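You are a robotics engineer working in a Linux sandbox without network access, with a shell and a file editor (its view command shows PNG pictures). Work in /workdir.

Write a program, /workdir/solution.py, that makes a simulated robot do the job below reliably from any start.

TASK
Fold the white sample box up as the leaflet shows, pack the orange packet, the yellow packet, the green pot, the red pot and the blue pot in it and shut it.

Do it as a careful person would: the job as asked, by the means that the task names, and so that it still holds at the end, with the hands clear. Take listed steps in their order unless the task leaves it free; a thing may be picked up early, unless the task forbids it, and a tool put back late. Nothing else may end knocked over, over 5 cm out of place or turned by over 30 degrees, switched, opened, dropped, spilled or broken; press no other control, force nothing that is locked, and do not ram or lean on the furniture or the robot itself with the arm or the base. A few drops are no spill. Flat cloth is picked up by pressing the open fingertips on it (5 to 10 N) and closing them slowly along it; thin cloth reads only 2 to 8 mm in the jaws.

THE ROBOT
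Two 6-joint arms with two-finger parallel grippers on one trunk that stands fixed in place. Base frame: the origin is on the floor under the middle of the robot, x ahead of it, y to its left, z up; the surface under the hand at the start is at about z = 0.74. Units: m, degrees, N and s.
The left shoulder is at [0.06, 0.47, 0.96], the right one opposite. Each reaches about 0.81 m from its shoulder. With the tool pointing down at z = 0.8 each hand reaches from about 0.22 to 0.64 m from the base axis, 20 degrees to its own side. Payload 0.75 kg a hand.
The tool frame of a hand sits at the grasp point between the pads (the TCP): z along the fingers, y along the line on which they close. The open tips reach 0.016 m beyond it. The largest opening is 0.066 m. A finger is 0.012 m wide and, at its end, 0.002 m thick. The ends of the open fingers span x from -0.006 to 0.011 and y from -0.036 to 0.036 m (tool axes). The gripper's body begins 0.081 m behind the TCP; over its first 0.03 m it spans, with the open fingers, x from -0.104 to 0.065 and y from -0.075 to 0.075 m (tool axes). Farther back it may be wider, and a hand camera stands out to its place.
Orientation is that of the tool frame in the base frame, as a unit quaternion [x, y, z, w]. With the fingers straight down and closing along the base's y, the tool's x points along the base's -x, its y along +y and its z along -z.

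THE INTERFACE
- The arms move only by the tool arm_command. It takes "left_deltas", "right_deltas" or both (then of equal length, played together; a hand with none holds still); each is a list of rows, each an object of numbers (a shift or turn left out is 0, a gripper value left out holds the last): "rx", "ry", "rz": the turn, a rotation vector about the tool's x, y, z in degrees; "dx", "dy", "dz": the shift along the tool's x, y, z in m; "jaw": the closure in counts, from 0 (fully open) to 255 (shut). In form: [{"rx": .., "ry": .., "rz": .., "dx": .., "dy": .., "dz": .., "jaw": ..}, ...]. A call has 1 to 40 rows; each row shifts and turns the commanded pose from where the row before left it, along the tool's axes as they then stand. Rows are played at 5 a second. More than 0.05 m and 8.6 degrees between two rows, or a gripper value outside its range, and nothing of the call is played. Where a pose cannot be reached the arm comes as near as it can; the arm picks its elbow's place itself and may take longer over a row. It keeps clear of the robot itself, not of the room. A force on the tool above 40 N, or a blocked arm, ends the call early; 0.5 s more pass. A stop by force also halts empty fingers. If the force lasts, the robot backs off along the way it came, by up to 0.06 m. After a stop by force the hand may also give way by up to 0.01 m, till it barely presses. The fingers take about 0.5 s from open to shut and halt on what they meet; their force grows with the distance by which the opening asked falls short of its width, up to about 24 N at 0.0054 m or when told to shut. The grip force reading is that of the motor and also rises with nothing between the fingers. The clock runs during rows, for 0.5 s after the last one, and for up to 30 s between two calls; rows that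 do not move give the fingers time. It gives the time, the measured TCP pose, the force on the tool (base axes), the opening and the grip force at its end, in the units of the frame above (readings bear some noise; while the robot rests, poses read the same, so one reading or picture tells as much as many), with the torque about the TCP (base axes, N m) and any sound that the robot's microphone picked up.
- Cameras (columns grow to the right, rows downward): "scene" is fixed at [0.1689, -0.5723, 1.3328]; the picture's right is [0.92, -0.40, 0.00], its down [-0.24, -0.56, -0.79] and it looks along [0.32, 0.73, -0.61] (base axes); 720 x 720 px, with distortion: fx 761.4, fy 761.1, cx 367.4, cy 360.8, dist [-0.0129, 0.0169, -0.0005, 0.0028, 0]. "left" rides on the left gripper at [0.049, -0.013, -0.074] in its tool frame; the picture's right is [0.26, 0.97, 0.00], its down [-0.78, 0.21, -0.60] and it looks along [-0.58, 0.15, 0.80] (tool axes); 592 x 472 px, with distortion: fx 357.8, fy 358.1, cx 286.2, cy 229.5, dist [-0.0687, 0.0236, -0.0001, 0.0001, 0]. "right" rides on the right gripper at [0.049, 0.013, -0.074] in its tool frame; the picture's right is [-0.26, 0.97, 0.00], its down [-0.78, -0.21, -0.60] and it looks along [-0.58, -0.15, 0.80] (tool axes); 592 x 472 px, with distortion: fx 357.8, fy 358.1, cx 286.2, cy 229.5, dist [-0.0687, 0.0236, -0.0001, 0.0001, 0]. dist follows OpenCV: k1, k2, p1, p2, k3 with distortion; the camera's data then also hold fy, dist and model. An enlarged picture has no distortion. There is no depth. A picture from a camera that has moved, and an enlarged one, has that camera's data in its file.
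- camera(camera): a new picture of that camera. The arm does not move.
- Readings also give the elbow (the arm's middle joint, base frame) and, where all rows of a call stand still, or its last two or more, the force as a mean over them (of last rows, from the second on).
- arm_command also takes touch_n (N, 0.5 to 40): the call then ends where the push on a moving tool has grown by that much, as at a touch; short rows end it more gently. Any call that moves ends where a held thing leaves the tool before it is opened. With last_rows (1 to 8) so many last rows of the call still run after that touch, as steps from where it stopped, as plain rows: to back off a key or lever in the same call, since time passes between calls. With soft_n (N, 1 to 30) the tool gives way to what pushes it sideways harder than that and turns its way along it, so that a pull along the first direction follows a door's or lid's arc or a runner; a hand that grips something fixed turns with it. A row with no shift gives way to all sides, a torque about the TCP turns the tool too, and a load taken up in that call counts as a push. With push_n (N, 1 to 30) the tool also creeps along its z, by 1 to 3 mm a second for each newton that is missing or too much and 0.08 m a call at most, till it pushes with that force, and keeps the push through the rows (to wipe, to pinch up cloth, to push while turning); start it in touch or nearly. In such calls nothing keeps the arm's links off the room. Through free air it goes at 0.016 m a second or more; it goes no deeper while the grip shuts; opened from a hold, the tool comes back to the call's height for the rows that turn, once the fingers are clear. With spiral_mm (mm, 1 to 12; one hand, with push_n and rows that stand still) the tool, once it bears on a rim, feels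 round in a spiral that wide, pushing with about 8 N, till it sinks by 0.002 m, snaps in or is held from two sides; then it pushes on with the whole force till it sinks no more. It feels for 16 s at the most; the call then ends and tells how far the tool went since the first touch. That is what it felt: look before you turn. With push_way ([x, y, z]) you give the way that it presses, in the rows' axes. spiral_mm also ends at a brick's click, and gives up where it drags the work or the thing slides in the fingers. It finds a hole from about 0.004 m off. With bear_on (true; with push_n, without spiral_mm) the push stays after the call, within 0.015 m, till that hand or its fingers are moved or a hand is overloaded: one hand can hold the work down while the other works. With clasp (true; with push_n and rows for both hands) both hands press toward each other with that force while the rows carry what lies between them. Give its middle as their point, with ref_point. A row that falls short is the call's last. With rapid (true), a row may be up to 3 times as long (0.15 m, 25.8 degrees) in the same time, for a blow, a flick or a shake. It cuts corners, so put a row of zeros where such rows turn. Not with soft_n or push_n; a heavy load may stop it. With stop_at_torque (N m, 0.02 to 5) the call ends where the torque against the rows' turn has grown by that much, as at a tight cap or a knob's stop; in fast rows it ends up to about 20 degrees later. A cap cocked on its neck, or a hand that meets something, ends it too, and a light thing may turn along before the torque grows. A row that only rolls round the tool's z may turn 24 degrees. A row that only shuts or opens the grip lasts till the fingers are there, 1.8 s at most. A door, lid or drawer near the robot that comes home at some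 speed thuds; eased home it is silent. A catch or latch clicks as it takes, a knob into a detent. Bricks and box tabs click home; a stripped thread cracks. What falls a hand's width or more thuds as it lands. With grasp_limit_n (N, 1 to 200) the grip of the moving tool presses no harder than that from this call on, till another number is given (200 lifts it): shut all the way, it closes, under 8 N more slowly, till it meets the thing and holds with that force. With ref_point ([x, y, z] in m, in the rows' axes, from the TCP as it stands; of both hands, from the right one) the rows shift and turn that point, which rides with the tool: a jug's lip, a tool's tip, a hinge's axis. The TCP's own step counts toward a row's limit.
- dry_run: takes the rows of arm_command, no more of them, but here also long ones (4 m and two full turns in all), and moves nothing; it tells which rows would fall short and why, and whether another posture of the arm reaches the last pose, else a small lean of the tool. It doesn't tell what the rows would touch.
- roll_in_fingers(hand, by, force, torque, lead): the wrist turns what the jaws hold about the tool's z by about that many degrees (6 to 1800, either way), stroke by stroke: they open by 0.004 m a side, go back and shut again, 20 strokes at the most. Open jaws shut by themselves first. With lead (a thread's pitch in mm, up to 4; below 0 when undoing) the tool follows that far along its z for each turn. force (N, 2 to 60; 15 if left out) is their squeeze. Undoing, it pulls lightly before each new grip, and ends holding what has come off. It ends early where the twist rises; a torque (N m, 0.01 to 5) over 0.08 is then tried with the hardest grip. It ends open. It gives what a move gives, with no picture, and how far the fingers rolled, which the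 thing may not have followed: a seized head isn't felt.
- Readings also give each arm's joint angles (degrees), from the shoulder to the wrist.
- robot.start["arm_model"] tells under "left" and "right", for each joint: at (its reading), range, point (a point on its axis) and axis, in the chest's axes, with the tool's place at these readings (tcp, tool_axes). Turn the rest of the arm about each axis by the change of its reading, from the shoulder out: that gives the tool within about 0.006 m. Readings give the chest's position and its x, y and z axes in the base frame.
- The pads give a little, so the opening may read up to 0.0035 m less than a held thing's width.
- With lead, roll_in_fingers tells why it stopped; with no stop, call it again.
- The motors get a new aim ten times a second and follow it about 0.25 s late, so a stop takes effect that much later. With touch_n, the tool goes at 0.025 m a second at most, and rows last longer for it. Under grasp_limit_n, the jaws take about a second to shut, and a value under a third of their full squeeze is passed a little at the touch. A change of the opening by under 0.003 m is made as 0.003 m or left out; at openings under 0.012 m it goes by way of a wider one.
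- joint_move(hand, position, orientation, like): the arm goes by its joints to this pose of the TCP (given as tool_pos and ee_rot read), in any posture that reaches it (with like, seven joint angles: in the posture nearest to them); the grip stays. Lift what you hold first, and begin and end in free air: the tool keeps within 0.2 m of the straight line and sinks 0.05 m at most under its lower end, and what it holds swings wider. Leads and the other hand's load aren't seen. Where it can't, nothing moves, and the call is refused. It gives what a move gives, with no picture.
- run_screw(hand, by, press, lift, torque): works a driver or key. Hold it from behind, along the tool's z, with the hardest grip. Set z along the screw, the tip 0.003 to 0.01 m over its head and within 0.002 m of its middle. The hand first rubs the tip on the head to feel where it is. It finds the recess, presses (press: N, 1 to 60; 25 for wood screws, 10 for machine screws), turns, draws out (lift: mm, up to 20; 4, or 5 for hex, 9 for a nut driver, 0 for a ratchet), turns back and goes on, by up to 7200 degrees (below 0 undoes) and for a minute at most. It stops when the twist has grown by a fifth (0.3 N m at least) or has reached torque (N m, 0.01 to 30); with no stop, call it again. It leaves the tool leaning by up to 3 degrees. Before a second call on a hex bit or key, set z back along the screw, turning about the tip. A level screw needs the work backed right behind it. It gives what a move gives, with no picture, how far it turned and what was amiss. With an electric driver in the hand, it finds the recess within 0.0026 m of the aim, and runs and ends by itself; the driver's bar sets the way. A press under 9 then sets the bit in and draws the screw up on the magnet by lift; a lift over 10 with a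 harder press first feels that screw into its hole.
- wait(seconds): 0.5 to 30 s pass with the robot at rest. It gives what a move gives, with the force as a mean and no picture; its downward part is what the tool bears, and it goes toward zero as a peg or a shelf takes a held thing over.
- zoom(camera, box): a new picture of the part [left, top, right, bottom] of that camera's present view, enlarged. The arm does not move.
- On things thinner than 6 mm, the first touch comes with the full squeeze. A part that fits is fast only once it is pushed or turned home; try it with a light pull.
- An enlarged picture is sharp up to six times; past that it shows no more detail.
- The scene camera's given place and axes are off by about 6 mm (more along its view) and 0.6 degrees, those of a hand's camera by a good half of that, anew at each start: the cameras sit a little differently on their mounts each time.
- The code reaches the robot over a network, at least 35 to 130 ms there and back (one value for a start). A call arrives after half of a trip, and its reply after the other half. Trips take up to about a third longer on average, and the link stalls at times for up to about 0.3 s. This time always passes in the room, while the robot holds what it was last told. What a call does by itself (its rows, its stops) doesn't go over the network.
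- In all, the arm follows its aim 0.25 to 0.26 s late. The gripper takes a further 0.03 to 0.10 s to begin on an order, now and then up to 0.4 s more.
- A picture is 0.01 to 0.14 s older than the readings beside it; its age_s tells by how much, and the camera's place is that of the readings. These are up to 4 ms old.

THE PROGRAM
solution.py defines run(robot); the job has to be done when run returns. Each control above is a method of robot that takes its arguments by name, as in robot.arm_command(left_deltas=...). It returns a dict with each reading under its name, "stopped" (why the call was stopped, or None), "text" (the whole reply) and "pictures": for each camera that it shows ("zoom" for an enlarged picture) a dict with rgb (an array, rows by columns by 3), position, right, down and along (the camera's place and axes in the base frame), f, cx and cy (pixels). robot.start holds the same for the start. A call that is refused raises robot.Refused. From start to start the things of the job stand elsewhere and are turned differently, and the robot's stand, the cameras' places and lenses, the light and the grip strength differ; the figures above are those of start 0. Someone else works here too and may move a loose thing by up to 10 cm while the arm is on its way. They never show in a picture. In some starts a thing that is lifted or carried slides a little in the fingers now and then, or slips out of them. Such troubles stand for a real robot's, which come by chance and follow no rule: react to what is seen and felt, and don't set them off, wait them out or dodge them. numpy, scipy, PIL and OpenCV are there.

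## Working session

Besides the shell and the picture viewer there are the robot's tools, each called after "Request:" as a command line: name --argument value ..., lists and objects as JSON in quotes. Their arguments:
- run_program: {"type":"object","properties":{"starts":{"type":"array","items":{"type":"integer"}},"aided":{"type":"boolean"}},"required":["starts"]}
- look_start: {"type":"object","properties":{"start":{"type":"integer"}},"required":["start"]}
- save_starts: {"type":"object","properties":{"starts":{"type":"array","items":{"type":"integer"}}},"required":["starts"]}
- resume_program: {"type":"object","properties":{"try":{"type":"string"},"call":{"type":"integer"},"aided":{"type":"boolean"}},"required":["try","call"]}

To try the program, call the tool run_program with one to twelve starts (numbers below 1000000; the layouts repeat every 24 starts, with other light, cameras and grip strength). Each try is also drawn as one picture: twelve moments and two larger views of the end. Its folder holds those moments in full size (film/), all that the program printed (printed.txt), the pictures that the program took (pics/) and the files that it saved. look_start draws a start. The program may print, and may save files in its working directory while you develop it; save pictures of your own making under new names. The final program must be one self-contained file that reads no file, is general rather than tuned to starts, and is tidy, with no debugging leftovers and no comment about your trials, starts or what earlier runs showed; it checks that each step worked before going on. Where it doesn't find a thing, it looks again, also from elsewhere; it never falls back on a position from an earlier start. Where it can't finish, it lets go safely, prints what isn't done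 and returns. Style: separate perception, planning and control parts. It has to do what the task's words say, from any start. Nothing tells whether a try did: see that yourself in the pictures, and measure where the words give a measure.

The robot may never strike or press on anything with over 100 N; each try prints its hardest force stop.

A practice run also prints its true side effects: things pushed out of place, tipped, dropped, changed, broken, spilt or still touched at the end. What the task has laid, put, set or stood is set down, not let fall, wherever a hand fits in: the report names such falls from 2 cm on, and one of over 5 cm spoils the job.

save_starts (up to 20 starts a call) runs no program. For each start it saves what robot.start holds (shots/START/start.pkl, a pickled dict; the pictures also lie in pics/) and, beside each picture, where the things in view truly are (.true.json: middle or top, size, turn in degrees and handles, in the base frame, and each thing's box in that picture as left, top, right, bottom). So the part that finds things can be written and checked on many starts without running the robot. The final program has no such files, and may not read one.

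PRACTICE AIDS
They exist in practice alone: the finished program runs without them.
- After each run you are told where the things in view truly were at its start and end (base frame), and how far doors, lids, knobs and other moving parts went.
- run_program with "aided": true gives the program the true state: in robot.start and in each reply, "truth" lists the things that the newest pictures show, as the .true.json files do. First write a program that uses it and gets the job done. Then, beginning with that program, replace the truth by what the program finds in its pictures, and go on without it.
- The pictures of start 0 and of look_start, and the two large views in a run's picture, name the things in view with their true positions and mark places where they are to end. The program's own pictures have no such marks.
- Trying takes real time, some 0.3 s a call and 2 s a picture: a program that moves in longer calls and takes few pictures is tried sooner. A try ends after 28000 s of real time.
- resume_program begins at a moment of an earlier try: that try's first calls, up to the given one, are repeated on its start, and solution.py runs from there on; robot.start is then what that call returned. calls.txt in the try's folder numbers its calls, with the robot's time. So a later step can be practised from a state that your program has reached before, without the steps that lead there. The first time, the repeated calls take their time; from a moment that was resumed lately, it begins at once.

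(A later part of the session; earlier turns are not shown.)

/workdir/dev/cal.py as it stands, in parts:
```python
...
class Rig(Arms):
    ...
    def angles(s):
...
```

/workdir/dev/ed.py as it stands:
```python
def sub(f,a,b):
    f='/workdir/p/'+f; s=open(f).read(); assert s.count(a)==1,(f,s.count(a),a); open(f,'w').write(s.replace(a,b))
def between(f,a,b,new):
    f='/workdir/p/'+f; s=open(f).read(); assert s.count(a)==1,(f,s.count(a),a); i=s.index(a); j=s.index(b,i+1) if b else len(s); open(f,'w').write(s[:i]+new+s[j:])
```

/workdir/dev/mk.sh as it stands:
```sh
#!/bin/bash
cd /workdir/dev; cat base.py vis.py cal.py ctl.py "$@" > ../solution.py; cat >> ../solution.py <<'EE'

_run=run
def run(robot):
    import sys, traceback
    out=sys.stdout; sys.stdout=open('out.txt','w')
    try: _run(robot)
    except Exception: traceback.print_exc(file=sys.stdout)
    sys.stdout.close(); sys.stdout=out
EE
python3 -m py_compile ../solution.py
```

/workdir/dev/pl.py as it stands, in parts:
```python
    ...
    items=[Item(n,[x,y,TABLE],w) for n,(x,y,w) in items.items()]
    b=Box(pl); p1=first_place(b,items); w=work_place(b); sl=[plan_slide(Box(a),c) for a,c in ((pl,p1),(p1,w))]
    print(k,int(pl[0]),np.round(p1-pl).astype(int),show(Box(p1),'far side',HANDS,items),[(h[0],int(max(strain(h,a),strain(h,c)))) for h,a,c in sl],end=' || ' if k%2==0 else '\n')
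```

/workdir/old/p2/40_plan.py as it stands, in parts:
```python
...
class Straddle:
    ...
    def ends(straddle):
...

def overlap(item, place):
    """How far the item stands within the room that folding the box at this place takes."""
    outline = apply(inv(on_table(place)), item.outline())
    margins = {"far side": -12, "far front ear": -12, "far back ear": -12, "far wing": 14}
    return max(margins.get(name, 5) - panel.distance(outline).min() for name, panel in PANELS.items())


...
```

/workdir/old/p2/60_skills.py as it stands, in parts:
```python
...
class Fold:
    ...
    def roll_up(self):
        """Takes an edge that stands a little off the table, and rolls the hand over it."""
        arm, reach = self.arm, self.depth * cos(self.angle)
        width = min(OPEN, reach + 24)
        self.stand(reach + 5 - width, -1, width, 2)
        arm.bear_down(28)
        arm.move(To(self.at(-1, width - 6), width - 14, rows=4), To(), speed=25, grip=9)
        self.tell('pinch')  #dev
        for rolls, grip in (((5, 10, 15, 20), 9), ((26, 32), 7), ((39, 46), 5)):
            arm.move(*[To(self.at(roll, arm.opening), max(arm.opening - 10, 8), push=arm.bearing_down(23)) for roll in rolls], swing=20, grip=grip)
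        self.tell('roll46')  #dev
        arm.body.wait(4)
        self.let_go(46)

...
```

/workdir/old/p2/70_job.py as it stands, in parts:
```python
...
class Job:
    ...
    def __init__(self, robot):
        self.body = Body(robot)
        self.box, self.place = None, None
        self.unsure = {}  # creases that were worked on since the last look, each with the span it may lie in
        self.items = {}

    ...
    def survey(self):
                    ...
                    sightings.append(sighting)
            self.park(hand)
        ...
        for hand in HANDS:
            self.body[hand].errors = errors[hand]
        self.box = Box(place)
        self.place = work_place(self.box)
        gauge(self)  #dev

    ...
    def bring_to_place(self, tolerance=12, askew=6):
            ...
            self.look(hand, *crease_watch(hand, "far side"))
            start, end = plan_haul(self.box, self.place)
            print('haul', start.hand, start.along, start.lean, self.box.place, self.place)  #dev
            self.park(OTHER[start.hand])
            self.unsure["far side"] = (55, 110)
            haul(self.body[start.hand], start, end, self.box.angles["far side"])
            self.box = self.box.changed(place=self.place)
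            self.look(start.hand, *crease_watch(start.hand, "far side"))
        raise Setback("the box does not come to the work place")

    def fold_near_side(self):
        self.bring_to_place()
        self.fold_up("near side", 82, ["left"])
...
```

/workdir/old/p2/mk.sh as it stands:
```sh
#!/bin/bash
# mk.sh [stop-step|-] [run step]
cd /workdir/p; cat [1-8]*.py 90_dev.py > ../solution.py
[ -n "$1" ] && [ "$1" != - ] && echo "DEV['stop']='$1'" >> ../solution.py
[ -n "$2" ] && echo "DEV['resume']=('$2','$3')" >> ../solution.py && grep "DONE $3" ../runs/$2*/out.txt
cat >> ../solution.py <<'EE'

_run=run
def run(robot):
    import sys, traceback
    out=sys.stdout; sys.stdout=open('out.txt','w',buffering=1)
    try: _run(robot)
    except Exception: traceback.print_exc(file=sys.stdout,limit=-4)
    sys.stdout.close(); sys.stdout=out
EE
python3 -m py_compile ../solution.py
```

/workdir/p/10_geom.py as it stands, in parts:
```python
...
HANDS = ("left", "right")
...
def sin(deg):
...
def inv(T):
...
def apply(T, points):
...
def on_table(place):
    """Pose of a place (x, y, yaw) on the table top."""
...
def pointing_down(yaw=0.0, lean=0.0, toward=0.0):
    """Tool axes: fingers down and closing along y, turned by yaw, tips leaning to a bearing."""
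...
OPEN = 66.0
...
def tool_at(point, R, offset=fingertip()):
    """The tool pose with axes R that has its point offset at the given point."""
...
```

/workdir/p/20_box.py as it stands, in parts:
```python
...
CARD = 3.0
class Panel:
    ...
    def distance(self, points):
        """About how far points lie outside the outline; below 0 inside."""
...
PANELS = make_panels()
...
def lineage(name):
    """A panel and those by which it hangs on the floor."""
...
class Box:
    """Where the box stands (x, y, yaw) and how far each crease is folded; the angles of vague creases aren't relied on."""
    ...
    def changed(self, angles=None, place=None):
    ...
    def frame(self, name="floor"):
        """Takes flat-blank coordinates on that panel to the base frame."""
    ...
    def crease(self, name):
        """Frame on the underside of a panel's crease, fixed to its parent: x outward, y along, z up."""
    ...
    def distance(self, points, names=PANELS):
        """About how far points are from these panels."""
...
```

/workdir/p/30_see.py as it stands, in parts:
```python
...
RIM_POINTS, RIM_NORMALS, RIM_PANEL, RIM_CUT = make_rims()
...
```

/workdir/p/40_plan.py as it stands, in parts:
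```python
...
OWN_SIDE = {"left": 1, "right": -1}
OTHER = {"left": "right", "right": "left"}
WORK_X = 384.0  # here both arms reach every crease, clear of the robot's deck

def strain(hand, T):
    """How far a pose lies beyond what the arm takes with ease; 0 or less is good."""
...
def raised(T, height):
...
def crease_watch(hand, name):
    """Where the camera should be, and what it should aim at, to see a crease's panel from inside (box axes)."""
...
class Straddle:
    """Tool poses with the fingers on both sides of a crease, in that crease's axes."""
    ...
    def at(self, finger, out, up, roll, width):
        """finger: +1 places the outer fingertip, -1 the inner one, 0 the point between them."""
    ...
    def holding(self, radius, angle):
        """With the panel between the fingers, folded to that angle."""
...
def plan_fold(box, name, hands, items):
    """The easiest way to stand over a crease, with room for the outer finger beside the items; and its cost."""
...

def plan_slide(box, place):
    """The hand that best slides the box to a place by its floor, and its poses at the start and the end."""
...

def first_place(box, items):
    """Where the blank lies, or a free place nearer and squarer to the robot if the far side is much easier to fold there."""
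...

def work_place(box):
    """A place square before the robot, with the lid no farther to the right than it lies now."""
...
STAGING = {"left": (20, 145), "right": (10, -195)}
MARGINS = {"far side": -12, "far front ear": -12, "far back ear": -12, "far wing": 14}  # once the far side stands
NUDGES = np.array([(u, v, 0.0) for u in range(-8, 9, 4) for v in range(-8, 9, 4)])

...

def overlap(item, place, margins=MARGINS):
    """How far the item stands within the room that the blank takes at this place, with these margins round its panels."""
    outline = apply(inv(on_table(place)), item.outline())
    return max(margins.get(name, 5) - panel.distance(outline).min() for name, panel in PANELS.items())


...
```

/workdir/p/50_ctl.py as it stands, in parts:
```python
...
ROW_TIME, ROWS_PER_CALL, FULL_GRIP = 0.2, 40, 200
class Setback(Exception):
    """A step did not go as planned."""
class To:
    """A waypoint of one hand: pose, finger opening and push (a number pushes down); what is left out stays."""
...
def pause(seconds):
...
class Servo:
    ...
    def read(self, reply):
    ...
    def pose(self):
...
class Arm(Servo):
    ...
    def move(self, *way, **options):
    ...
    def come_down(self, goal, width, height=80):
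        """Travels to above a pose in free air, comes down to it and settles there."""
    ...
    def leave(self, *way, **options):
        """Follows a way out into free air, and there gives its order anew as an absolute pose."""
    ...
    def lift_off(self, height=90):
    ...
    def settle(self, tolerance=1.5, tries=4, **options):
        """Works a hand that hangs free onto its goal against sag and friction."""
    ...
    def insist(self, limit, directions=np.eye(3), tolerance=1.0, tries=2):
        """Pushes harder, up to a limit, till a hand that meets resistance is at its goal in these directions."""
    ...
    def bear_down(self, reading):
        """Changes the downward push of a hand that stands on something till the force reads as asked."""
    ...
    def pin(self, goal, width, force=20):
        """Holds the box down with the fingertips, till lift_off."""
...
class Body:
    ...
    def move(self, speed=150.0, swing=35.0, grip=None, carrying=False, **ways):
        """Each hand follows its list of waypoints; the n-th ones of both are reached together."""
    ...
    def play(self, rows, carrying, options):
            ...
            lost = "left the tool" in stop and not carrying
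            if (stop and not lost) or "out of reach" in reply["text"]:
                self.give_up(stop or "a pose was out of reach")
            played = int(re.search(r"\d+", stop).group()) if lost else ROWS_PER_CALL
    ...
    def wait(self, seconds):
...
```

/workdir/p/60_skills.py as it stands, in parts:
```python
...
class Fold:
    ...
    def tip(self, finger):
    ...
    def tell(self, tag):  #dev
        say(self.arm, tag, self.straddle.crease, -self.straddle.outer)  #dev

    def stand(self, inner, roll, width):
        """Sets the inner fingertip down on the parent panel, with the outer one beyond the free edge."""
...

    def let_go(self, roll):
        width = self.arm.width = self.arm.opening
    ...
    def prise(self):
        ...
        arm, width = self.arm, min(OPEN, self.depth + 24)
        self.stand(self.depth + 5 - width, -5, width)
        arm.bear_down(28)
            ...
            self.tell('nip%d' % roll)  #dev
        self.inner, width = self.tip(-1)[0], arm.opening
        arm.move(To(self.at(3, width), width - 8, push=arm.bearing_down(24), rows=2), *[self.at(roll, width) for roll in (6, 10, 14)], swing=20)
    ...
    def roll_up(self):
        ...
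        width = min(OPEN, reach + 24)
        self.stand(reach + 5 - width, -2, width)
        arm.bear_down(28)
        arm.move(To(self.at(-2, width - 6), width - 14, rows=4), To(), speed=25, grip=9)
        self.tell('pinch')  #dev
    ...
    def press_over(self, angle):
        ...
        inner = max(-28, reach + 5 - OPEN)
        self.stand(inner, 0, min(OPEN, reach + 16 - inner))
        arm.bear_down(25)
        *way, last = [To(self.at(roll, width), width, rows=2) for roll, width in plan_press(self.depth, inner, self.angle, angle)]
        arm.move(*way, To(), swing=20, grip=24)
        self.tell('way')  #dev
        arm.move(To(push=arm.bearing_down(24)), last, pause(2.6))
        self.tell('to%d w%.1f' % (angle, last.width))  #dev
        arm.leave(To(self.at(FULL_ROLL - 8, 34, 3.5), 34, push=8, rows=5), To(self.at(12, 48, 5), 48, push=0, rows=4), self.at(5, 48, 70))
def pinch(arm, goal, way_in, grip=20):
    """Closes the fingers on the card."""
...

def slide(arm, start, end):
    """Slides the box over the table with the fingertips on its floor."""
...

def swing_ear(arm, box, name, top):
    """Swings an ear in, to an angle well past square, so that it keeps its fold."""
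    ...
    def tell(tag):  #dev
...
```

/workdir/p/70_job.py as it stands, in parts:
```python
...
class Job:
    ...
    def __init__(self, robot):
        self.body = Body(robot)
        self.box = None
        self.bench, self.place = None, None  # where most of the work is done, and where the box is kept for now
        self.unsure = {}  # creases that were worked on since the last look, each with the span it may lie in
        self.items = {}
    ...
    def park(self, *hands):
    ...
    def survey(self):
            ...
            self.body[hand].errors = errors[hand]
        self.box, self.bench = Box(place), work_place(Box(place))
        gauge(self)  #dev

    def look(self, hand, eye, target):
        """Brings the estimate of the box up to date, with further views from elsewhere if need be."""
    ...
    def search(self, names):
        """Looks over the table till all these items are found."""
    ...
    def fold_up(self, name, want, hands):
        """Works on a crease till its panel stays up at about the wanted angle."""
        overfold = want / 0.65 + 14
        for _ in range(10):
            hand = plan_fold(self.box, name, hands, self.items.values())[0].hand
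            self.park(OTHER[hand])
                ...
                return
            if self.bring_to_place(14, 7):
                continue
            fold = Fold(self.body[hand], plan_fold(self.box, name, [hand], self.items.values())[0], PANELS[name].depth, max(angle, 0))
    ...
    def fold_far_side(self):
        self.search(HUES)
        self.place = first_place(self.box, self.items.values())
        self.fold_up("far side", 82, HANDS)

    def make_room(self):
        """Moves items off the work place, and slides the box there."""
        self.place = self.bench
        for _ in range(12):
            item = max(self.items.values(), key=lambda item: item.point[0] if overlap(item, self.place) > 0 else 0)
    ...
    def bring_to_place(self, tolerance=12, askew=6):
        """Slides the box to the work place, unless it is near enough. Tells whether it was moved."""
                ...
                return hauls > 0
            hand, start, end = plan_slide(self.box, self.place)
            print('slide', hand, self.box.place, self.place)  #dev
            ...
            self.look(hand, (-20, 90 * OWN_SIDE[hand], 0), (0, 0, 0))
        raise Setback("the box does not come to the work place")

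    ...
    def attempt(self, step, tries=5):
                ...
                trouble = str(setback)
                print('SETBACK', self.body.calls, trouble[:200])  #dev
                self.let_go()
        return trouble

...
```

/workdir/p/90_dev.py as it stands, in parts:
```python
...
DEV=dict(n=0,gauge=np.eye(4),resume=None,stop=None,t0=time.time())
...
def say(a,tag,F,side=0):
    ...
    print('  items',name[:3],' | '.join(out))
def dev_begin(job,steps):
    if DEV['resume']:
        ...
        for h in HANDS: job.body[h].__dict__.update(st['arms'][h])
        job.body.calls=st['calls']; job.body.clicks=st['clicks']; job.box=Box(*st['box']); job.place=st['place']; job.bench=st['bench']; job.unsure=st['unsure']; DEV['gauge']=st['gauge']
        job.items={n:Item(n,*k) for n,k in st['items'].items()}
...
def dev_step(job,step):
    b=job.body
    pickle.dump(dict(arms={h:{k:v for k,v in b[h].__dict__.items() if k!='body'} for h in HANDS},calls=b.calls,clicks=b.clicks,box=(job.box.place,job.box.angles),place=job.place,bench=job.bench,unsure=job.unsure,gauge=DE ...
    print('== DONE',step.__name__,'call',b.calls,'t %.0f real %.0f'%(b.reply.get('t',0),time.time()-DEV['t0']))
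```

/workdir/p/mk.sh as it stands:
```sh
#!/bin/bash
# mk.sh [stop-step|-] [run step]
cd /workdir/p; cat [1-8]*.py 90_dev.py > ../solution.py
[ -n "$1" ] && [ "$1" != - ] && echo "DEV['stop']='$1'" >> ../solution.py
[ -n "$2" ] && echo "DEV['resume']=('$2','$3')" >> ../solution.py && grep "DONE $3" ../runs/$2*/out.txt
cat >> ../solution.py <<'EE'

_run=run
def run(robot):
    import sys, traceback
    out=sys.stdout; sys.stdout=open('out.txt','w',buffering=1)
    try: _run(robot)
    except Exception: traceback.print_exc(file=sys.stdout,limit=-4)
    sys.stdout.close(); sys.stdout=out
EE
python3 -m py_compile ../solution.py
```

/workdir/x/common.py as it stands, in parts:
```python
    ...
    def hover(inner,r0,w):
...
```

```bash
cd /workdir/p; python3 - <<'E'
exec(open('/workdir/dev/ed.py').read())
between('40_plan.py','def plan_slide','def work_place','''def plan_pull(box, items):
    """How far to pull the flat blank toward the robot, so that the far side is easy to fold up."""
    room = apply(box.frame(), RIM_POINTS)[:, 0].min() - 100
    pulls = [0] + [pull for pull in (30, 45, 60) if pull < room]
    return min(pulls, key=lambda pull: plan_fold(Box(box.place - [pull, 0, 0]), "far side", HANDS, items)[1] + 0.15 * pull)


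def plan_haul(box, place):
    """The easiest hold on the raised far side by which to slide the box to a place: at its start and its end."""

    def cost(ends):
        worst = max(strain(end.hand, end.holding(22, box.angles["far side"])) for end in ends)
        return max(0, 15 + worst) + 0.2 * abs(ends[0].lean) + 0.1 * abs(ends[0].along)

    creases = box.crease("far side"), box.changed(place=place).crease("far side")
    return min(([Straddle(hand, crease, along, lean) for crease in creases] for hand in HANDS
                for along in np.linspace(-50, 50, 7) for lean in range(-24, 25, 4)), key=cost)


''')
sub('40_plan.py','''WORK_X = 384.0  # here both arms reach every crease, clear of the robot's deck''','''WORK_X = 380.0  # here both arms reach every crease
NEAR_SIDE_ROOM = np.array([14.0, 0, 0])  # so much farther out, a hand on the flat near side stays clear of the robot''')
sub('40_plan.py','''def overlap(item, place, margins=MARGINS):
    """How far the item stands within the room that the blank takes at this place, with these margins round its panels."""
    outline = apply(inv(on_table(place)), item.outline())
    return max(margins.get(name, 5) - panel.distance(outline).min() for name, panel in PANELS.items())
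''','''def overlap(item, place):
    """How far the item stands within the room that the blank, with its far side up, takes at this place."""
    outline = apply(inv(on_table(place)), item.outline())
    return max((-16 if "far side" in lineage(name) else 3) - panel.distance(outline).min() for name, panel in PANELS.items())
''')
sub('40_plan.py','''MARGINS = {"far side": -12, "far front ear": -12, "far back ear": -12, "far wing": 14}  # once the far side stands
''','')
between('60_skills.py','def slide(','def swing_ear','''def pull(arm, box, distance):
    """Draws the flat blank toward the robot with the fingertips on its floor."""
    start = box.frame() @ tool_at([0, 0, CARD], pointing_down(-90 * OWN_SIDE[arm.hand]))
    arm.pin(start, OPEN, 10)
    arm.move(pose(-distance * X) @ start, To(), speed=50)
    arm.lift_off()


def haul(arm, start, end, angle):
    """Slides the box over the table by its raised far side."""
    pinch(arm, start.holding(22, angle), start.holding(60, angle))
    arm.move(raised(start.holding(22, angle), 1), raised(end.holding(22, angle), 1), To(), speed=60, swing=12)
    arm.settle()
    arm.leave(To(width=34, rows=3), end.holding(80, angle), grip=FULL_GRIP)


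''')
between('60_skills.py','    def stand(self','    def let_go','''    def hover(self, inner, roll, width):
        """Brings the inner fingertip over the parent panel, with the outer one beyond the free edge."""
        self.inner = inner
        self.arm.come_down(self.at(roll, width, 17 + self.depth * sin(self.angle)), width, 45)
        self.arm.move(self.at(roll, width, 11), To(), speed=70)
        self.arm.settle()

    def stand(self, inner, roll, width, force):
        self.hover(inner, roll, width)
        self.arm.move(self.at(roll, width), To(push=16, rows=3), To(), speed=25)
        self.arm.bear_down(force)

''')
between('60_skills.py','        self.stand(self.depth + 5 - width, -5, width)','        self.inner, width = self.tip(-1)[0], arm.opening','''        self.hover(self.depth + 5 - width, -6, width)
        arm.move(*[self.straddle.at(1, self.depth + gap, -0.5, -6, width) for gap in (5, -2.5)], To(), speed=15)
        arm.insist(8, self.straddle.crease[:3, :1].T)
        self.tell('A')  #dev
        self.inner = self.tip(-1)[0]
        arm.move(To(self.at(-3.5, width), push=16, rows=3), To())
        arm.bear_down(27)
        self.tell('B')  #dev
        for roll, closure in ((-2.5, 5), (-1, 8), (0.5, 11)):
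            self.inner = self.tip(-1)[0]
            arm.move(To(self.at(roll, arm.opening), width - closure, rows=2), To(), grip=12)
            self.tell('nip%d' % roll)  #dev
''')
sub('60_skills.py','''        self.stand(reach + 5 - width, -2, width)
        arm.bear_down(28)
''','''        self.stand(reach + 5 - width, -1, width, 28)
''')
sub('60_skills.py','To(self.at(-2, width - 6)','To(self.at(-1, width - 6)')
sub('60_skills.py','''        self.stand(inner, 0, min(OPEN, reach + 16 - inner))
        arm.bear_down(25)
''','''        self.stand(inner, 0, min(OPEN, reach + 16 - inner), 25)
''')
sub('60_skills.py','''last, pause(2.6))
''','''last, pause(0.6))
        arm.body.wait(10)
''')
sub('60_skills.py',"say(self.arm, tag, self.straddle.crease, -self.straddle.outer)  #dev","say(self.arm, tag + ' o%.1f' % self.tip(1)[2], self.straddle.crease, -self.straddle.outer)  #dev")
sub('50_ctl.py','''            if (stop and not lost) or "out of reach" in reply["text"]:
''','''            short = max(map(float, re.findall(r"short by ([\\d.]+) m", reply["text"])), default=0)
            if (stop and not lost) or short > 0.008:
''')
sub('70_job.py','''            if self.bring_to_place(14, 7):
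''','''            if name != "far side" and self.bring_to_place(8 if angle < 7 else 16, 6):
''')
sub('70_job.py','''        self.place = first_place(self.box, self.items.values())
''','''        distance = plan_pull(self.box, self.items.values()) if self.box.angles["far side"] < 7 else 0
        if distance:
            self.park("right")
            pull(self.body["left"], self.box, distance)
            self.box = self.box.changed(place=self.box.place - [distance, 0, 0])
''')
sub('70_job.py','''        self.box, self.bench = Box(place), work_place(Box(place))
''','''        self.box = Box(place)
        self.place = work_place(self.box) + NEAR_SIDE_ROOM
''')
sub('70_job.py','''        self.box = None
        self.bench, self.place = None, None  # where most of the work is done, and where the box is kept for now
''','''        self.box, self.place = None, None
''')
sub('70_job.py','''        self.place = self.bench
''','')
between('70_job.py','            hand, start, end = plan_slide','        raise Setback("the box does not come','''            start, end = plan_haul(self.box, self.place)
            print('haul', start.hand, start.along, start.lean, self.box.place, self.place)  #dev
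            self.park(OTHER[start.hand])
            self.look(start.hand, *crease_watch(start.hand, "far side"))
            start, end = plan_haul(self.box, self.place)
            self.park(OTHER[start.hand])
            self.unsure["far side"] = (55, 110)
            haul(self.body[start.hand], start, end, self.box.angles["far side"])
            self.box = self.box.changed(place=self.place)
            self.look(start.hand, *crease_watch(start.hand, "far side"))
''')
sub('70_job.py','''            self.fold_up("far side", 82, HANDS)

    def fold_ears''','''            self.fold_up("far side", 82, HANDS)
        self.place[0] = WORK_X

    def fold_ears''')
sub('90_dev.py'," job.bench=st['bench'];","")
sub('90_dev.py',"bench=job.bench,","")
sub('70_job.py',"""trouble[:200])  #dev
""","""trouble[:200])  #dev
                dev_setback()  #dev
""")
sub('90_dev.py',"def dev_begin(job,steps):","""def dev_setback():
    DEV['setbacks']=DEV.get('setbacks',0)+1
    if DEV['setbacks']>DEV.get('most',2): raise RuntimeError('enough')
def dev_begin(job,steps):""")
sub('70_job.py','''        for _ in range(10):
            hand = plan_fold''','''        for _ in range(8):
            hand = plan_fold''')
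E
sed -i 's/p1=first_place(b,items)/p1=pl-np.array([plan_pull(b,items),0,0])/; s/; sl=.*//; s/,\[(h\[0\].*sl\],/,/' ../dev/pl.py; python3 ../dev/pl.py | tr -s ' '; ./mk.sh -; grep -h "short by" ../runs/0[0-6]*/out.txt | grep -o "(row.*" | sed 's/[0-9]//g' | sort | uniq -c | sort -rn | head -5 | cut -c1-200
```

```text
0 345 [0 0 0] l a0 l0 st-13 q5=26 || 1 351 [0 0 0] l a57 l-4 st-19 q5=41
2 305 [0 0 0] r a0 l0 st-53 q5=47 || 3 381 [0 0 0] l a0 l0 st-17 q5=20
4 407 [-45 0 0] l a38 l0 st-16 q5=18 || 5 321 [0 0 0] r a-19 l0 st-22 q5=60
6 389 [-30 0 0] l a57 l-12 st-20 q5=24 || 7 349 [0 0 0] l a0 l0 st-41 q5=28
8 357 [-30 0 0] l a0 l0 st-49 q5=33 || 9 338 [0 0 0] l a0 l0 st-31 q5=41
10 394 [-60 0 0] l a38 l0 st-16 q5=19 || 11 409 [-45 0 0] l a-19 l4 st-19 q5=14
12 334 [0 0 0] l a57 l0 st-13 q5=15 || 13 350 [0 0 0] l a19 l0 st-15 q5=33
14 301 [0 0 0] r a-57 l0 st-23 q5=45 || 15 404 [0 0 0] l a57 l0 st-16 q5=31
16 344 [0 0 0] r a-57 l8 st-18 q5=27 || 17 392 [-60 0 0] l a57 l-4 st-14 q5=21
18 351 [0 0 0] r a-57 l0 st-19 q5=64 || 19 379 [0 0 0] r a-57 l16 st-15 q5=48
20 380 [-30 0 0] l a19 l0 st-15 q5=16 || 21 311 [0 0 0] r a0 l0 st-53 q5=53
22 313 [0 0 0] r a0 l0 st-16 q5=63 || 23 338 [0 0 0] l a19 l0 st-40 q5=35
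      4 (row : joint  at its end ( is at the shoulder); short by . m and . degrees)']
      3 (row : the arm would meet the robot's body; short by . m and . degrees)"]
      2 (row : the arm would meet the robot's body; short by . m and . degrees)", "left joints allow a turn about the tool's z of: [., .]"]
      1 (row : the arm would meet the robot's body; short by . m and . degrees; no clear posture reaches the last pose from here) .
      1 (row : the arm would meet the robot's body; short by . m 
```

```bash
cd /workdir/p; python3 - <<'E'
exec(open('/workdir/dev/ed.py').read())
sub('50_ctl.py','''            short = max(map(float, re.findall(r"short by ([\\d.]+) m", reply["text"])), default=0)
            if (stop and not lost) or short > 0.008:
''','''            short = any(float(m) > 0.008 or float(deg) > 3 for m, deg in re.findall(r"short by ([\\d.]+) m and ([\\d.]+)", reply["text"]))
            if (stop and not lost) or short:
''')
E
./mk.sh -
```

```text
(no output)
```

Request:
run_program --starts '[21,11,6]' --aided true

```text
start 21: the program ran to its end; ended at 986 s after 539 calls; force stops 0; side effects: sample box is still touched; picture: runs/072_start21/film.png
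truly, at the start (base frame, m): white sample box middle [0.311, -0.069, 0.741], turned 144.0 degrees; orange packet middle [0.505, -0.167, 0.75], turned 13.0 degrees; white sample box inside top [0.31, -0.07, 0.743], turned 144.0 degrees; yellow packet middle [0.526, -0.285, 0.75], turned 125.0 degrees; green pot middle [0.504, 0.138, 0.75], turned -106.0 degrees; red pot middle [0.541, 0.044, 0.75], turned -96.0 degrees; blue pot middle [0.553, -0.097, 0.75], turned -89.0 degrees; white sample box left back ear middle [0.35, -0.228, 0.741], turned to 0.0 degrees (shut 90.0, open 0.0); white sample box left lid wing middle [0.28, -0.306, 0.741], turned to 0.0 degrees (shut 90.0, open 0.0); white sample box back wall middle [0.249, -0.154, 0.741], turned to -0.0 degrees (shut 90.0, open 0.0); white sample box left side middle [0.412, -0.143, 0.741], turned to 0.0 degrees (shut 90.0, open 0.0); white sample box lid middle [0.189, -0.235, 0.741], turned to -0.0 degrees (shut 90.0, open 0.0); white sample box right front ear middle [0.273, 0.092, 0.741], turned to -0.0 degrees (shut 90.0, open 0.0); white sample box right side middle [0.21, 0.006, 0.741], turned to 0.0 degrees (shut 90.0, open 0.0); white sample box front wall middle [0.374, 0.017, 0.741], turned to -0.0 degrees (shut 90.0, open 0.0); white sample box wall top middle [0.39, 0.039, 0.741], turned to -0.0 degrees (shut 90.0, open 0.0)
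truly, at the end (base frame, m): white sample box middle [0.367, -0.027, 0.741], turned 179.0 degrees; orange packet middle [0.577, -0.161, 0.75], turned 0.0 degrees; white sample box inside top [0.367, -0.029, 0.743], turned 179.0 degrees; yellow packet middle [0.559, -0.286, 0.75], turned 125.0 degrees; red pot middle [0.561, 0.042, 0.75], turned -98.0 degrees; blue pot middle [0.553, -0.097, 0.75], turned -89.0 degrees; white sample box back wall middle [0.366, -0.133, 0.741], turned to 0.0 degrees (shut 90.0, open 0.0); white sample box left back ear middle [0.441, -0.108, 0.766], turned to 87.2 degrees (shut 90.0, open 0.0); white sample box right back ear middle [0.291, -0.106, 0.766], turned to 87.1 degrees (shut 90.0, open 0.0); white sample box left side middle [0.469, -0.028, 0.766], turned to 89.2 degrees (shut 90.0, open 0.0); white sample box right side middle [0.265, -0.026, 0.766], turned to 88.3 degrees (shut 90.0, open 0.0); white sample box inner wall middle [0.368, 0.047, 0.768], turned to 105.6 degrees (shut 90.0, open 0.0); white sample box front wall middle [0.368, 0.055, 0.766], turned to 89.5 degrees (shut 90.0, open 0.0); white sample box wall top middle [0.368, 0.052, 0.791], turned to 70.0 degrees (shut 90.0, open 0.0); white sample box lid middle [0.365, -0.233, 0.741], turned to -0.0 degrees (shut 90.0, open 0.0); white sample box right front ear middle [0.295, 0.052, 0.766], turned to 89.6 degrees (shut 90.0, open 0.0)
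truly, parts that move: white sample box left back ear turns from 90 (shut) to 0 (open) degrees: 0 at the start, -20.4 to 151.1 on the way, 87.2 at the end; white sample box left lid wing turns from 90 (shut) to 0 (open) degrees: 0 at the start, 0 to 0.4 on the way, 0.4 at the end; white sample box back wall turns from 90 (shut) to 0 (open) degrees: -0 at the start, -0.4 to 0.1 on the way, 0 at the end; white sample box left side turns from 90 (shut) to 0 (open) degrees: 0 at the start, 0 to 144 on the way, 89.2 at the end; white sample box lid turns from 90 (shut) to 0 (open) degrees: -0 at the start, -0 to 0.2 on the way, -0 at the end; white sample box right front ear turns from 90 (shut) to 0 (open) degrees: -0 at the start, -6.8 to 122.1 on the way, 89.6 at the end; white sample box right side turns from 90 (shut) to 0 (open) degrees: 0 at the start, 0 to 137.8 on the way, 88.3 at the end; white sample box front wall turns from 90 (shut) to 0 (open) degrees: -0 at the start, -0.5 to 90.5 on the way, 89.5 at the end

start 11: the program ran to its end; ended at 474 s after 262 calls; force stops 0; side effects: sample box front is still touched; sample box left back ear is still touched; sample box does not stay where it was left; picture: runs/072_start11/film.png
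truly, at the start (base frame, m): white sample box middle [0.409, 0.186, 0.741], turned 147.0 degrees; orange packet middle [0.573, 0.002, 0.75], turned -102.0 degrees; white sample box inside top [0.408, 0.184, 0.743], turned 147.0 degrees; yellow packet middle [0.614, -0.086, 0.75], turned 14.0 degrees; green pot middle [0.633, 0.3, 0.75], turned -56.0 degrees; red pot middle [0.65, 0.208, 0.75], turned -102.0 degrees; blue pot middle [0.621, 0.125, 0.75], turned 23.0 degrees; white sample box left lid wing middle [0.393, -0.053, 0.741], turned to 0.0 degrees (shut 90.0, open 0.0); white sample box front wall middle [0.466, 0.275, 0.741], turned to -0.0 degrees (shut 90.0, open 0.0); white sample box wall top middle [0.481, 0.298, 0.741], turned to -0.0 degrees (shut 90.0, open 0.0); white sample box lid flap middle [0.245, -0.068, 0.741], turned to 0.0 degrees (shut 90.0, open 0.0); white sample box inner wall middle [0.496, 0.32, 0.741], turned to -0.0 degrees (shut 90.0, open 0.0); white sample box lid middle [0.297, 0.012, 0.741], turned to -0.0 degrees (shut 90.0, open 0.0); white sample box right front ear middle [0.362, 0.344, 0.741], turned to -0.0 degrees (shut 90.0, open 0.0); white sample box right side middle [0.303, 0.254, 0.741], turned to 0.0 degrees (shut 90.0, open 0.0); white sample box left back ear middle [0.458, 0.029, 0.741], turned to 0.0 degrees (shut 90.0, open 0.0)
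truly, at the end (base frame, m): white sample box middle [0.404, 0.1, 0.742], turned -180.0 degrees; orange packet middle [0.573, 0.002, 0.75], turned -102.0 degrees; white sample box inside top [0.404, 0.099, 0.744], turned -180.0 degrees; yellow packet middle [0.614, -0.086, 0.75], turned 14.0 degrees; green pot middle [0.633, 0.3, 0.75], turned -56.0 degrees; red pot middle [0.65, 0.208, 0.75], turned -102.0 degrees; blue pot middle [0.621, 0.125, 0.75], turned 23.0 degrees; white sample box left back ear middle [0.486, 0.033, 0.772], turned to 113.0 degrees (shut 90.0, open 0.0); white sample box front wall middle [0.404, 0.206, 0.741], turned to 0.5 degrees (shut 90.0, open 0.0); white sample box wall top middle [0.404, 0.233, 0.742], turned to 0.9 degrees (shut 90.0, open 0.0); white sample box inner wall middle [0.404, 0.26, 0.742], turned to 0.5 degrees (shut 90.0, open 0.0); white sample box left side middle [0.511, 0.101, 0.766], turned to 77.8 degrees (shut 90.0, open 0.0); white sample box back wall middle [0.404, -0.005, 0.743], turned to -0.9 degrees (shut 90.0, open 0.0); white sample box left front ear middle [0.511, 0.208, 0.765], turned to -0.7 degrees (shut 90.0, open 0.0); white sample box right front ear middle [0.292, 0.207, 0.764], turned to -12.0 degrees (shut 90.0, open 0.0); white sample box left lid wing middle [0.52, -0.109, 0.742], turned to 0.1 degrees (shut 90.0, open 0.0)
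truly, parts that move: white sample box left lid wing turns from 90 (shut) to 0 (open) degrees: 0 at the start, 0 to 0.1 on the way, 0.1 at the end; white sample box front wall turns from 90 (shut) to 0 (open) degrees: -0 at the start, -0.1 to 1.3 on the way, 0.5 at the end; white sample box wall top turns from 90 (shut) to 0 (open) degrees: -0 at the start, -0 to 1 on the way, 0.9 at the end; white sample box lid flap turns from 90 (shut) to 0 (open) degrees: 0 at the start, 0 to 0 on the way, 0 at the end; white sample box inner wall turns from 90 (shut) to 0 (open) degrees: -0 at the start, -0 to 0.5 on the way, 0.5 at the end; white sample box lid turns from 90 (shut) to 0 (open) degrees: -0 at the start, -0.1 to 0.2 on the way, 0 at the end; white sample box right front ear turns from 90 (shut) to 0 (open) degrees: -0 at the start, -30.5 to 0.4 on the way, -12 at the end; white sample box right side turns from 90 (shut) to 0 (open) degrees: 0 at the start, 0 to 147.8 on the way, 79.5 at the end

start 6: the program ran to its end; ended at 1067 s after 489 calls; force stops 1, the hardest at 44 N; side effects: sample box is still touched; picture: runs/072_start6/film.png
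truly, at the start (base frame, m): white sample box middle [0.389, 0.011, 0.741], turned -177.0 degrees; orange packet middle [0.598, -0.048, 0.75], turned -99.0 degrees; white sample box inside top [0.389, 0.01, 0.743], turned -177.0 degrees; yellow packet middle [0.607, -0.196, 0.75], turned -97.0 degrees; green pot middle [0.554, 0.194, 0.75], turned -89.0 degrees; red pot middle [0.6, 0.108, 0.75], turned -102.0 degrees; blue pot middle [0.596, 0.031, 0.75], turned -80.0 degrees; white sample box wall top middle [0.382, 0.144, 0.741], turned to -0.0 degrees (shut 90.0, open 0.0); white sample box inner wall middle [0.38, 0.171, 0.741], turned to 0.0 degrees (shut 90.0, open 0.0); white sample box front wall middle [0.383, 0.117, 0.741], turned to -0.0 degrees (shut 90.0, open 0.0); white sample box right front ear middle [0.258, 0.112, 0.741], turned to -0.0 degrees (shut 90.0, open 0.0); white sample box back wall middle [0.395, -0.094, 0.741], turned to -0.0 degrees (shut 90.0, open 0.0); white sample box right back ear middle [0.27, -0.101, 0.741], turned to 0.0 degrees (shut 90.0, open 0.0); white sample box lid middle [0.401, -0.195, 0.741], turned to 0.0 degrees (shut 90.0, open 0.0); white sample box right lid wing middle [0.286, -0.204, 0.741], turned to 0.0 degrees (shut 90.0, open 0.0); white sample box right side middle [0.264, 0.004, 0.741], turned to 0.0 degrees (shut 90.0, open 0.0)
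truly, at the end (base frame, m): white sample box middle [0.374, 0.002, 0.741], turned 178.0 degrees; orange packet middle [0.598, -0.048, 0.75], turned -99.0 degrees; white sample box inside top [0.374, 0.0, 0.743], turned 178.0 degrees; yellow packet middle [0.607, -0.196, 0.75], turned -97.0 degrees; green pot middle [0.554, 0.194, 0.75], turned -89.0 degrees; red pot middle [0.6, 0.108, 0.75], turned -102.0 degrees; blue pot middle [0.596, 0.031, 0.75], turned -80.0 degrees; white sample box back wall middle [0.369, -0.104, 0.742], turned to 0.0 degrees (shut 90.0, open 0.0); white sample box right back ear middle [0.295, -0.075, 0.766], turned to 86.0 degrees (shut 90.0, open 0.0); white sample box left back ear middle [0.446, -0.081, 0.766], turned to 86.2 degrees (shut 90.0, open 0.0); white sample box right side middle [0.272, 0.006, 0.766], turned to 88.6 degrees (shut 90.0, open 0.0); white sample box left side middle [0.476, -0.002, 0.766], turned to 88.6 degrees (shut 90.0, open 0.0); white sample box inner wall middle [0.377, 0.076, 0.767], turned to 101.2 degrees (shut 90.0, open 0.0); white sample box front wall middle [0.377, 0.084, 0.766], turned to 89.5 degrees (shut 90.0, open 0.0); white sample box wall top middle [0.377, 0.08, 0.79], turned to 77.8 degrees (shut 90.0, open 0.0); white sample box right front ear middle [0.304, 0.083, 0.766], turned to 89.6 degrees (shut 90.0, open 0.0)
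truly, parts that move: white sample box wall top turns from 90 (shut) to 0 (open) degrees: -0 at the start, -0 to 101.1 on the way, 77.8 at the end; white sample box inner wall turns from 90 (shut) to 0 (open) degrees: 0 at the start, -1.3 to 109.8 on the way, 101.2 at the end; white sample box front wall turns from 90 (shut) to 0 (open) degrees: -0 at the start, -0.1 to 90.5 on the way, 89.5 at the end; white sample box right front ear turns from 90 (shut) to 0 (open) degrees: -0 at the start, -9.8 to 117.9 on the way, 89.6 at the end; white sample box back wall turns from 90 (shut) to 0 (open) degrees: -0 at the start, -1.2 to 0.2 on the way, 0 at the end; white sample box right back ear turns from 90 (shut) to 0 (open) degrees: 0 at the start, -9.8 to 148.1 on the way, 86 at the end; white sample box lid turns from 90 (shut) to 0 (open) degrees: 0 at the start, 0 to 0.2 on the way, -0 at the end; white sample box right lid wing turns from 90 (shut) to 0 (open) degrees: 0 at the start, 0 to 0.2 on the way, 0.2 at the end
```

```bash
cd /workdir; cat > dev/lg.py <<'E'
import sys,re,glob
# lg.py RUN from to [filter]: compact log
run,a,b=sys.argv[1:4]; pat=sys.argv[4] if len(sys.argv)>4 else '.'
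L=open(glob.glob('/workdir/runs/%s*/out.txt'%run)[0]).read().split('\n')
i=next((k for k,l in enumerate(L) if re.search(a,l)),0); j=next((k for k,l in enumerate(L) if k>i and re.search(b,l)),len(L))
prev={}
for l in L[i:j+1]:
    if not re.search(pat,l): continue
    if l.startswith('  . '):
        def f(m):
            k,v=m.group(1),int(m.group(2)); o=prev.get(k)
            if o is not None and abs(o-v)<3: return ''
            prev[k]=v; return m.group(0)
        l=re.sub(r' ([A-Z]+)=(-?\d+)',f,l)
    l=re.sub(r'(\d)\.(?!\d)',r'\1',l); l=re.sub(r'\s+',' ',l).replace('[ ','[').replace(' ]',']').replace('-0 ','0 ').replace('-0]','0]')
    print(l[:int(sys.argv[5]) if len(sys.argv)>5 else 150])
E
for s in 21 6 11; do echo $s; python3 dev/lg.py 072_start$s 'DONE survey' 'XXX' 'LOOK.*[*?]|DONE|SETB|LOST|Error' | sed 's/LOOK //; s/ c[0-9]* [0-9]* [0-9.]* / /; s/err \[[^]]*\]//' | tr '\n' ';' ; echo; done
```

```text
21
== DONE survey call 36 t 57 real 39;007 r [300 -63 -35]  *SF=15(16);008 r [300 -63 -35]  ?SF=17(43);009 r [299 -63 -35]  *SF=42(43);010 r [299 -63 -35]  *SF=85(86) EFF=-0(-12) EFB=-0(-12);== DONE fold_far_side call 107 t 0 real 150;SETBACK 180 the work place does not get clear;057 r [394 2 -1]  *SF=84(85) EFF=-0(-12) EFB=-0(-12);== DONE make_room call 285 t 0 real 303;059 l [394 1 -1]  EFF=-0(-12) EFB=-0(-12) *SN=15(14);060 l [393 2 -1]  EFF=-0(-12) EFB=-0(-12) *SN=40(40);061 l [393 2 -2]  EFF=-0(-12) EFB=-0(-12) *SN=81(82);== DONE fold_near_side call 337 t 0 real 391;063 r [403 2 1]  EFF=-0(-12) *EFB=80(-);064 r [405 3 2]  EFF=-0(-12) *EFB=85(86);065 r [405 4 2]  EFF=-0(-12) *EFB=87(87);066 r [405 3 2]  EFF=-0(-12) *ENB=83(83);067 r [402 2 1]  EFF=-0(-12) *ENB=88(87);== DONE fold_back_ears call 395 t 658 real 550;069 l [377 -1 0]  *SF=81(82) EFF=-0(-12);071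 l [377 -1 -1]  *EFF=68(-);072 l [377 -2 0]  *ENF=67(-);== DONE fold_front_ears call 438 t 739 real 639;074 l [376 -10 0]  *WT=3(5);075 l [375 -10 0]  *WT=20(21);SETBACK 491 a pose was out of reach;076 l [367 -24 0]  *FW=32(36) *WT=45(39) SN=78(72);077 l LOST [376 -53 19]  ?FW=77(90) ?WT=53(70) ?IW=75(108) SF=77(90) SN=78(89);078 l [356 -43 0]  ?FW=66(90) ?WT=40(70) ?IW=52(107) SF=77(90) SN=78(88);079 l LOST [358 -25 1]  ?FW=83(90) ?WT=45(70) ?IW=90(106) SF=79(89) SN=78(88);SETBACK 539 the box is not clearly seen; if DEV['setbacks']>DEV.get('most',2): raise RuntimeError('enough');RuntimeError: enough;
6
== DONE survey call 36 t 57 real 39;005 l [379 21 5]  *SF=15(15);006 l [378 21 5]  ?SF=18(40);007 l [377 22 5]  *SF=39(40);008 l [376 23 5]  *SF=79(80) EFF=0(-10) EFB=0(-10);== DONE fold_far_side call 122 t 0 real 149;010 l [394 12 0]  *SF=79(80) EFF=0(-10) EFB=0(-10);== DONE make_room call 140 t 0 real 165;012 l [395 12 -1]  EFF=0(-10) EFB=0(-10) *SN=2(2);013 l [395 10 -2]  EFF=0(-10) EFB=0(-10) *SN=15(16);014 l [395 11 -2]  EFF=0(-10) EFB=0(-10) ?SN=39(40);015 l [394 11 -2]  EFF=0(-10) *SN=40(40);016 l [396 9 -2]  EFF=0(-10) EFB=0(-10) *SN=82(83);== DONE fold_near_side call 214 t 0 real 271;018 r [382 10 0]  *SF=78(79) EFF=0(-10) EFB=0(-10);020 r [384 10 0]  EFF=0(-10) *EFB=86(86);021 r [390 11 2]  EFF=0(-10) *EFB=86(86);022 r [389 11 2]  EFF=0(-10) *ENB=82(82);023 r [381 9 -1]  EFF=0(-10) *ENB=85(-);024 r [377 8 -2]  EFF=0(-10) *ENB=86(86);== DONE fold_back_ears call 292 t 525 real 411;SETBACK 299 stopped in row 6 (right hand): the force on the tool passed its limit at 44 N (the readings are from after the stop); the commanded pose i;027 l [378 10 -2]  *EFF=67(-);028 l [378 10 -2]  *ENF=65(-);== DONE fold_front_ears call 333 t 609 real 499;030 l [377 6 -2]  *WT=2(3);031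 l [377 5 -2]  *WT=4(6);032 l [377 5 -2]  *WT=21(23);033 l [378 6 -2]  ?FW=34(35) ?WT=51(-) SN=78(74);034 l [378 6 -2]  *FW=35(35) *WT=51(-);035 l [368 6 -3]  ?FW=94(90) ?WT=31(70) ?IW=38(108) SF=73(88) EFF=68(90) SN=78(89);036 l [366 -12 -3]  ?FW=72(90) ?WT=29(70) ?IW=59(107) SF=72(88) EFF=68(90) SN=78(89);037 l LOST [369 2 -1]  ?FW=82(90) ?WT=39(70) ?IW=31(106) SF=74(88) EFF=68(90) SN=78(88);SETBACK 442 the box is not clearly seen;038 l [371 12 -3]  ?FW=68(52) ?WT=39(54) ?IW=52(60) SF=73(85) EFF=68(84) SN=78(85) ENF=63(84);039 l [370 15 -3]  *FW=72(52) *WT=46(54) *IW=42(60) SF=72(85) EFF=68(84) SN=77(85) ENF=63(84);040 l LOST [369 -13 -2]  ?FW=66(90) ?WT=31(77) ?IW=62(102) SF=73(89) SN=77(89) ENF=63(90);041 l [366 -13 -2]  *FW=67(90) *WT=29(78) ?IW=7(101) SF=72(89) SN=77(89) ENF=63(90);042 l LOST [368 5 -1]  ?FW=83(90) ?WT=37(78) ?IW=82(101) SF=74(89) SN=78(89) ENF=63(90);SETBACK 489 the box is not clearly seen; if DEV['setbacks']>DEV.get('most',2): raise RuntimeError('enough');RuntimeError: enough;
11
== DONE survey call 36 t 58 real 41;004 l [381 191 -31]  *SF=16(16);005 l [381 191 -31]  ?SF=18(42);006 l [382 194 -32]  *SF=42(42);007 l [383 192 -32]  *SF=82(83);== DONE fold_far_side call 105 t 0 real 147;009 l [395 92 0]  *SF=81(81);== DONE make_room call 117 t 0 real 161;011 l [398 92 0]  *SN=-1(0);012 l [397 92 -1]  ?SN=13(14);013 l [397 93 -1]  *SN=14(14);014 l [397 92 -1]  *SN=40(41);015 l [400 90 -1]  *SN=79(80) ENF=-0(-12);== DONE fold_near_side call 194 t 0 real 264;017 l [382 86 0]  *SF=79(80) ENF=-0(-12) ENB=-0(-12);SETBACK 224 a pose was out of reach;019 r [394 96 0]  *EFB=79(80) ENB=-0(-12);SETBACK 241 a pose was out of reach;020 r [399 99 0]  *EFB=79(80) ENB=-0(-12);SETBACK 262 a pose was out of reach; if DEV['setbacks']>DEV.get('most',2): raise RuntimeError('enough');RuntimeError: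 enough;
```

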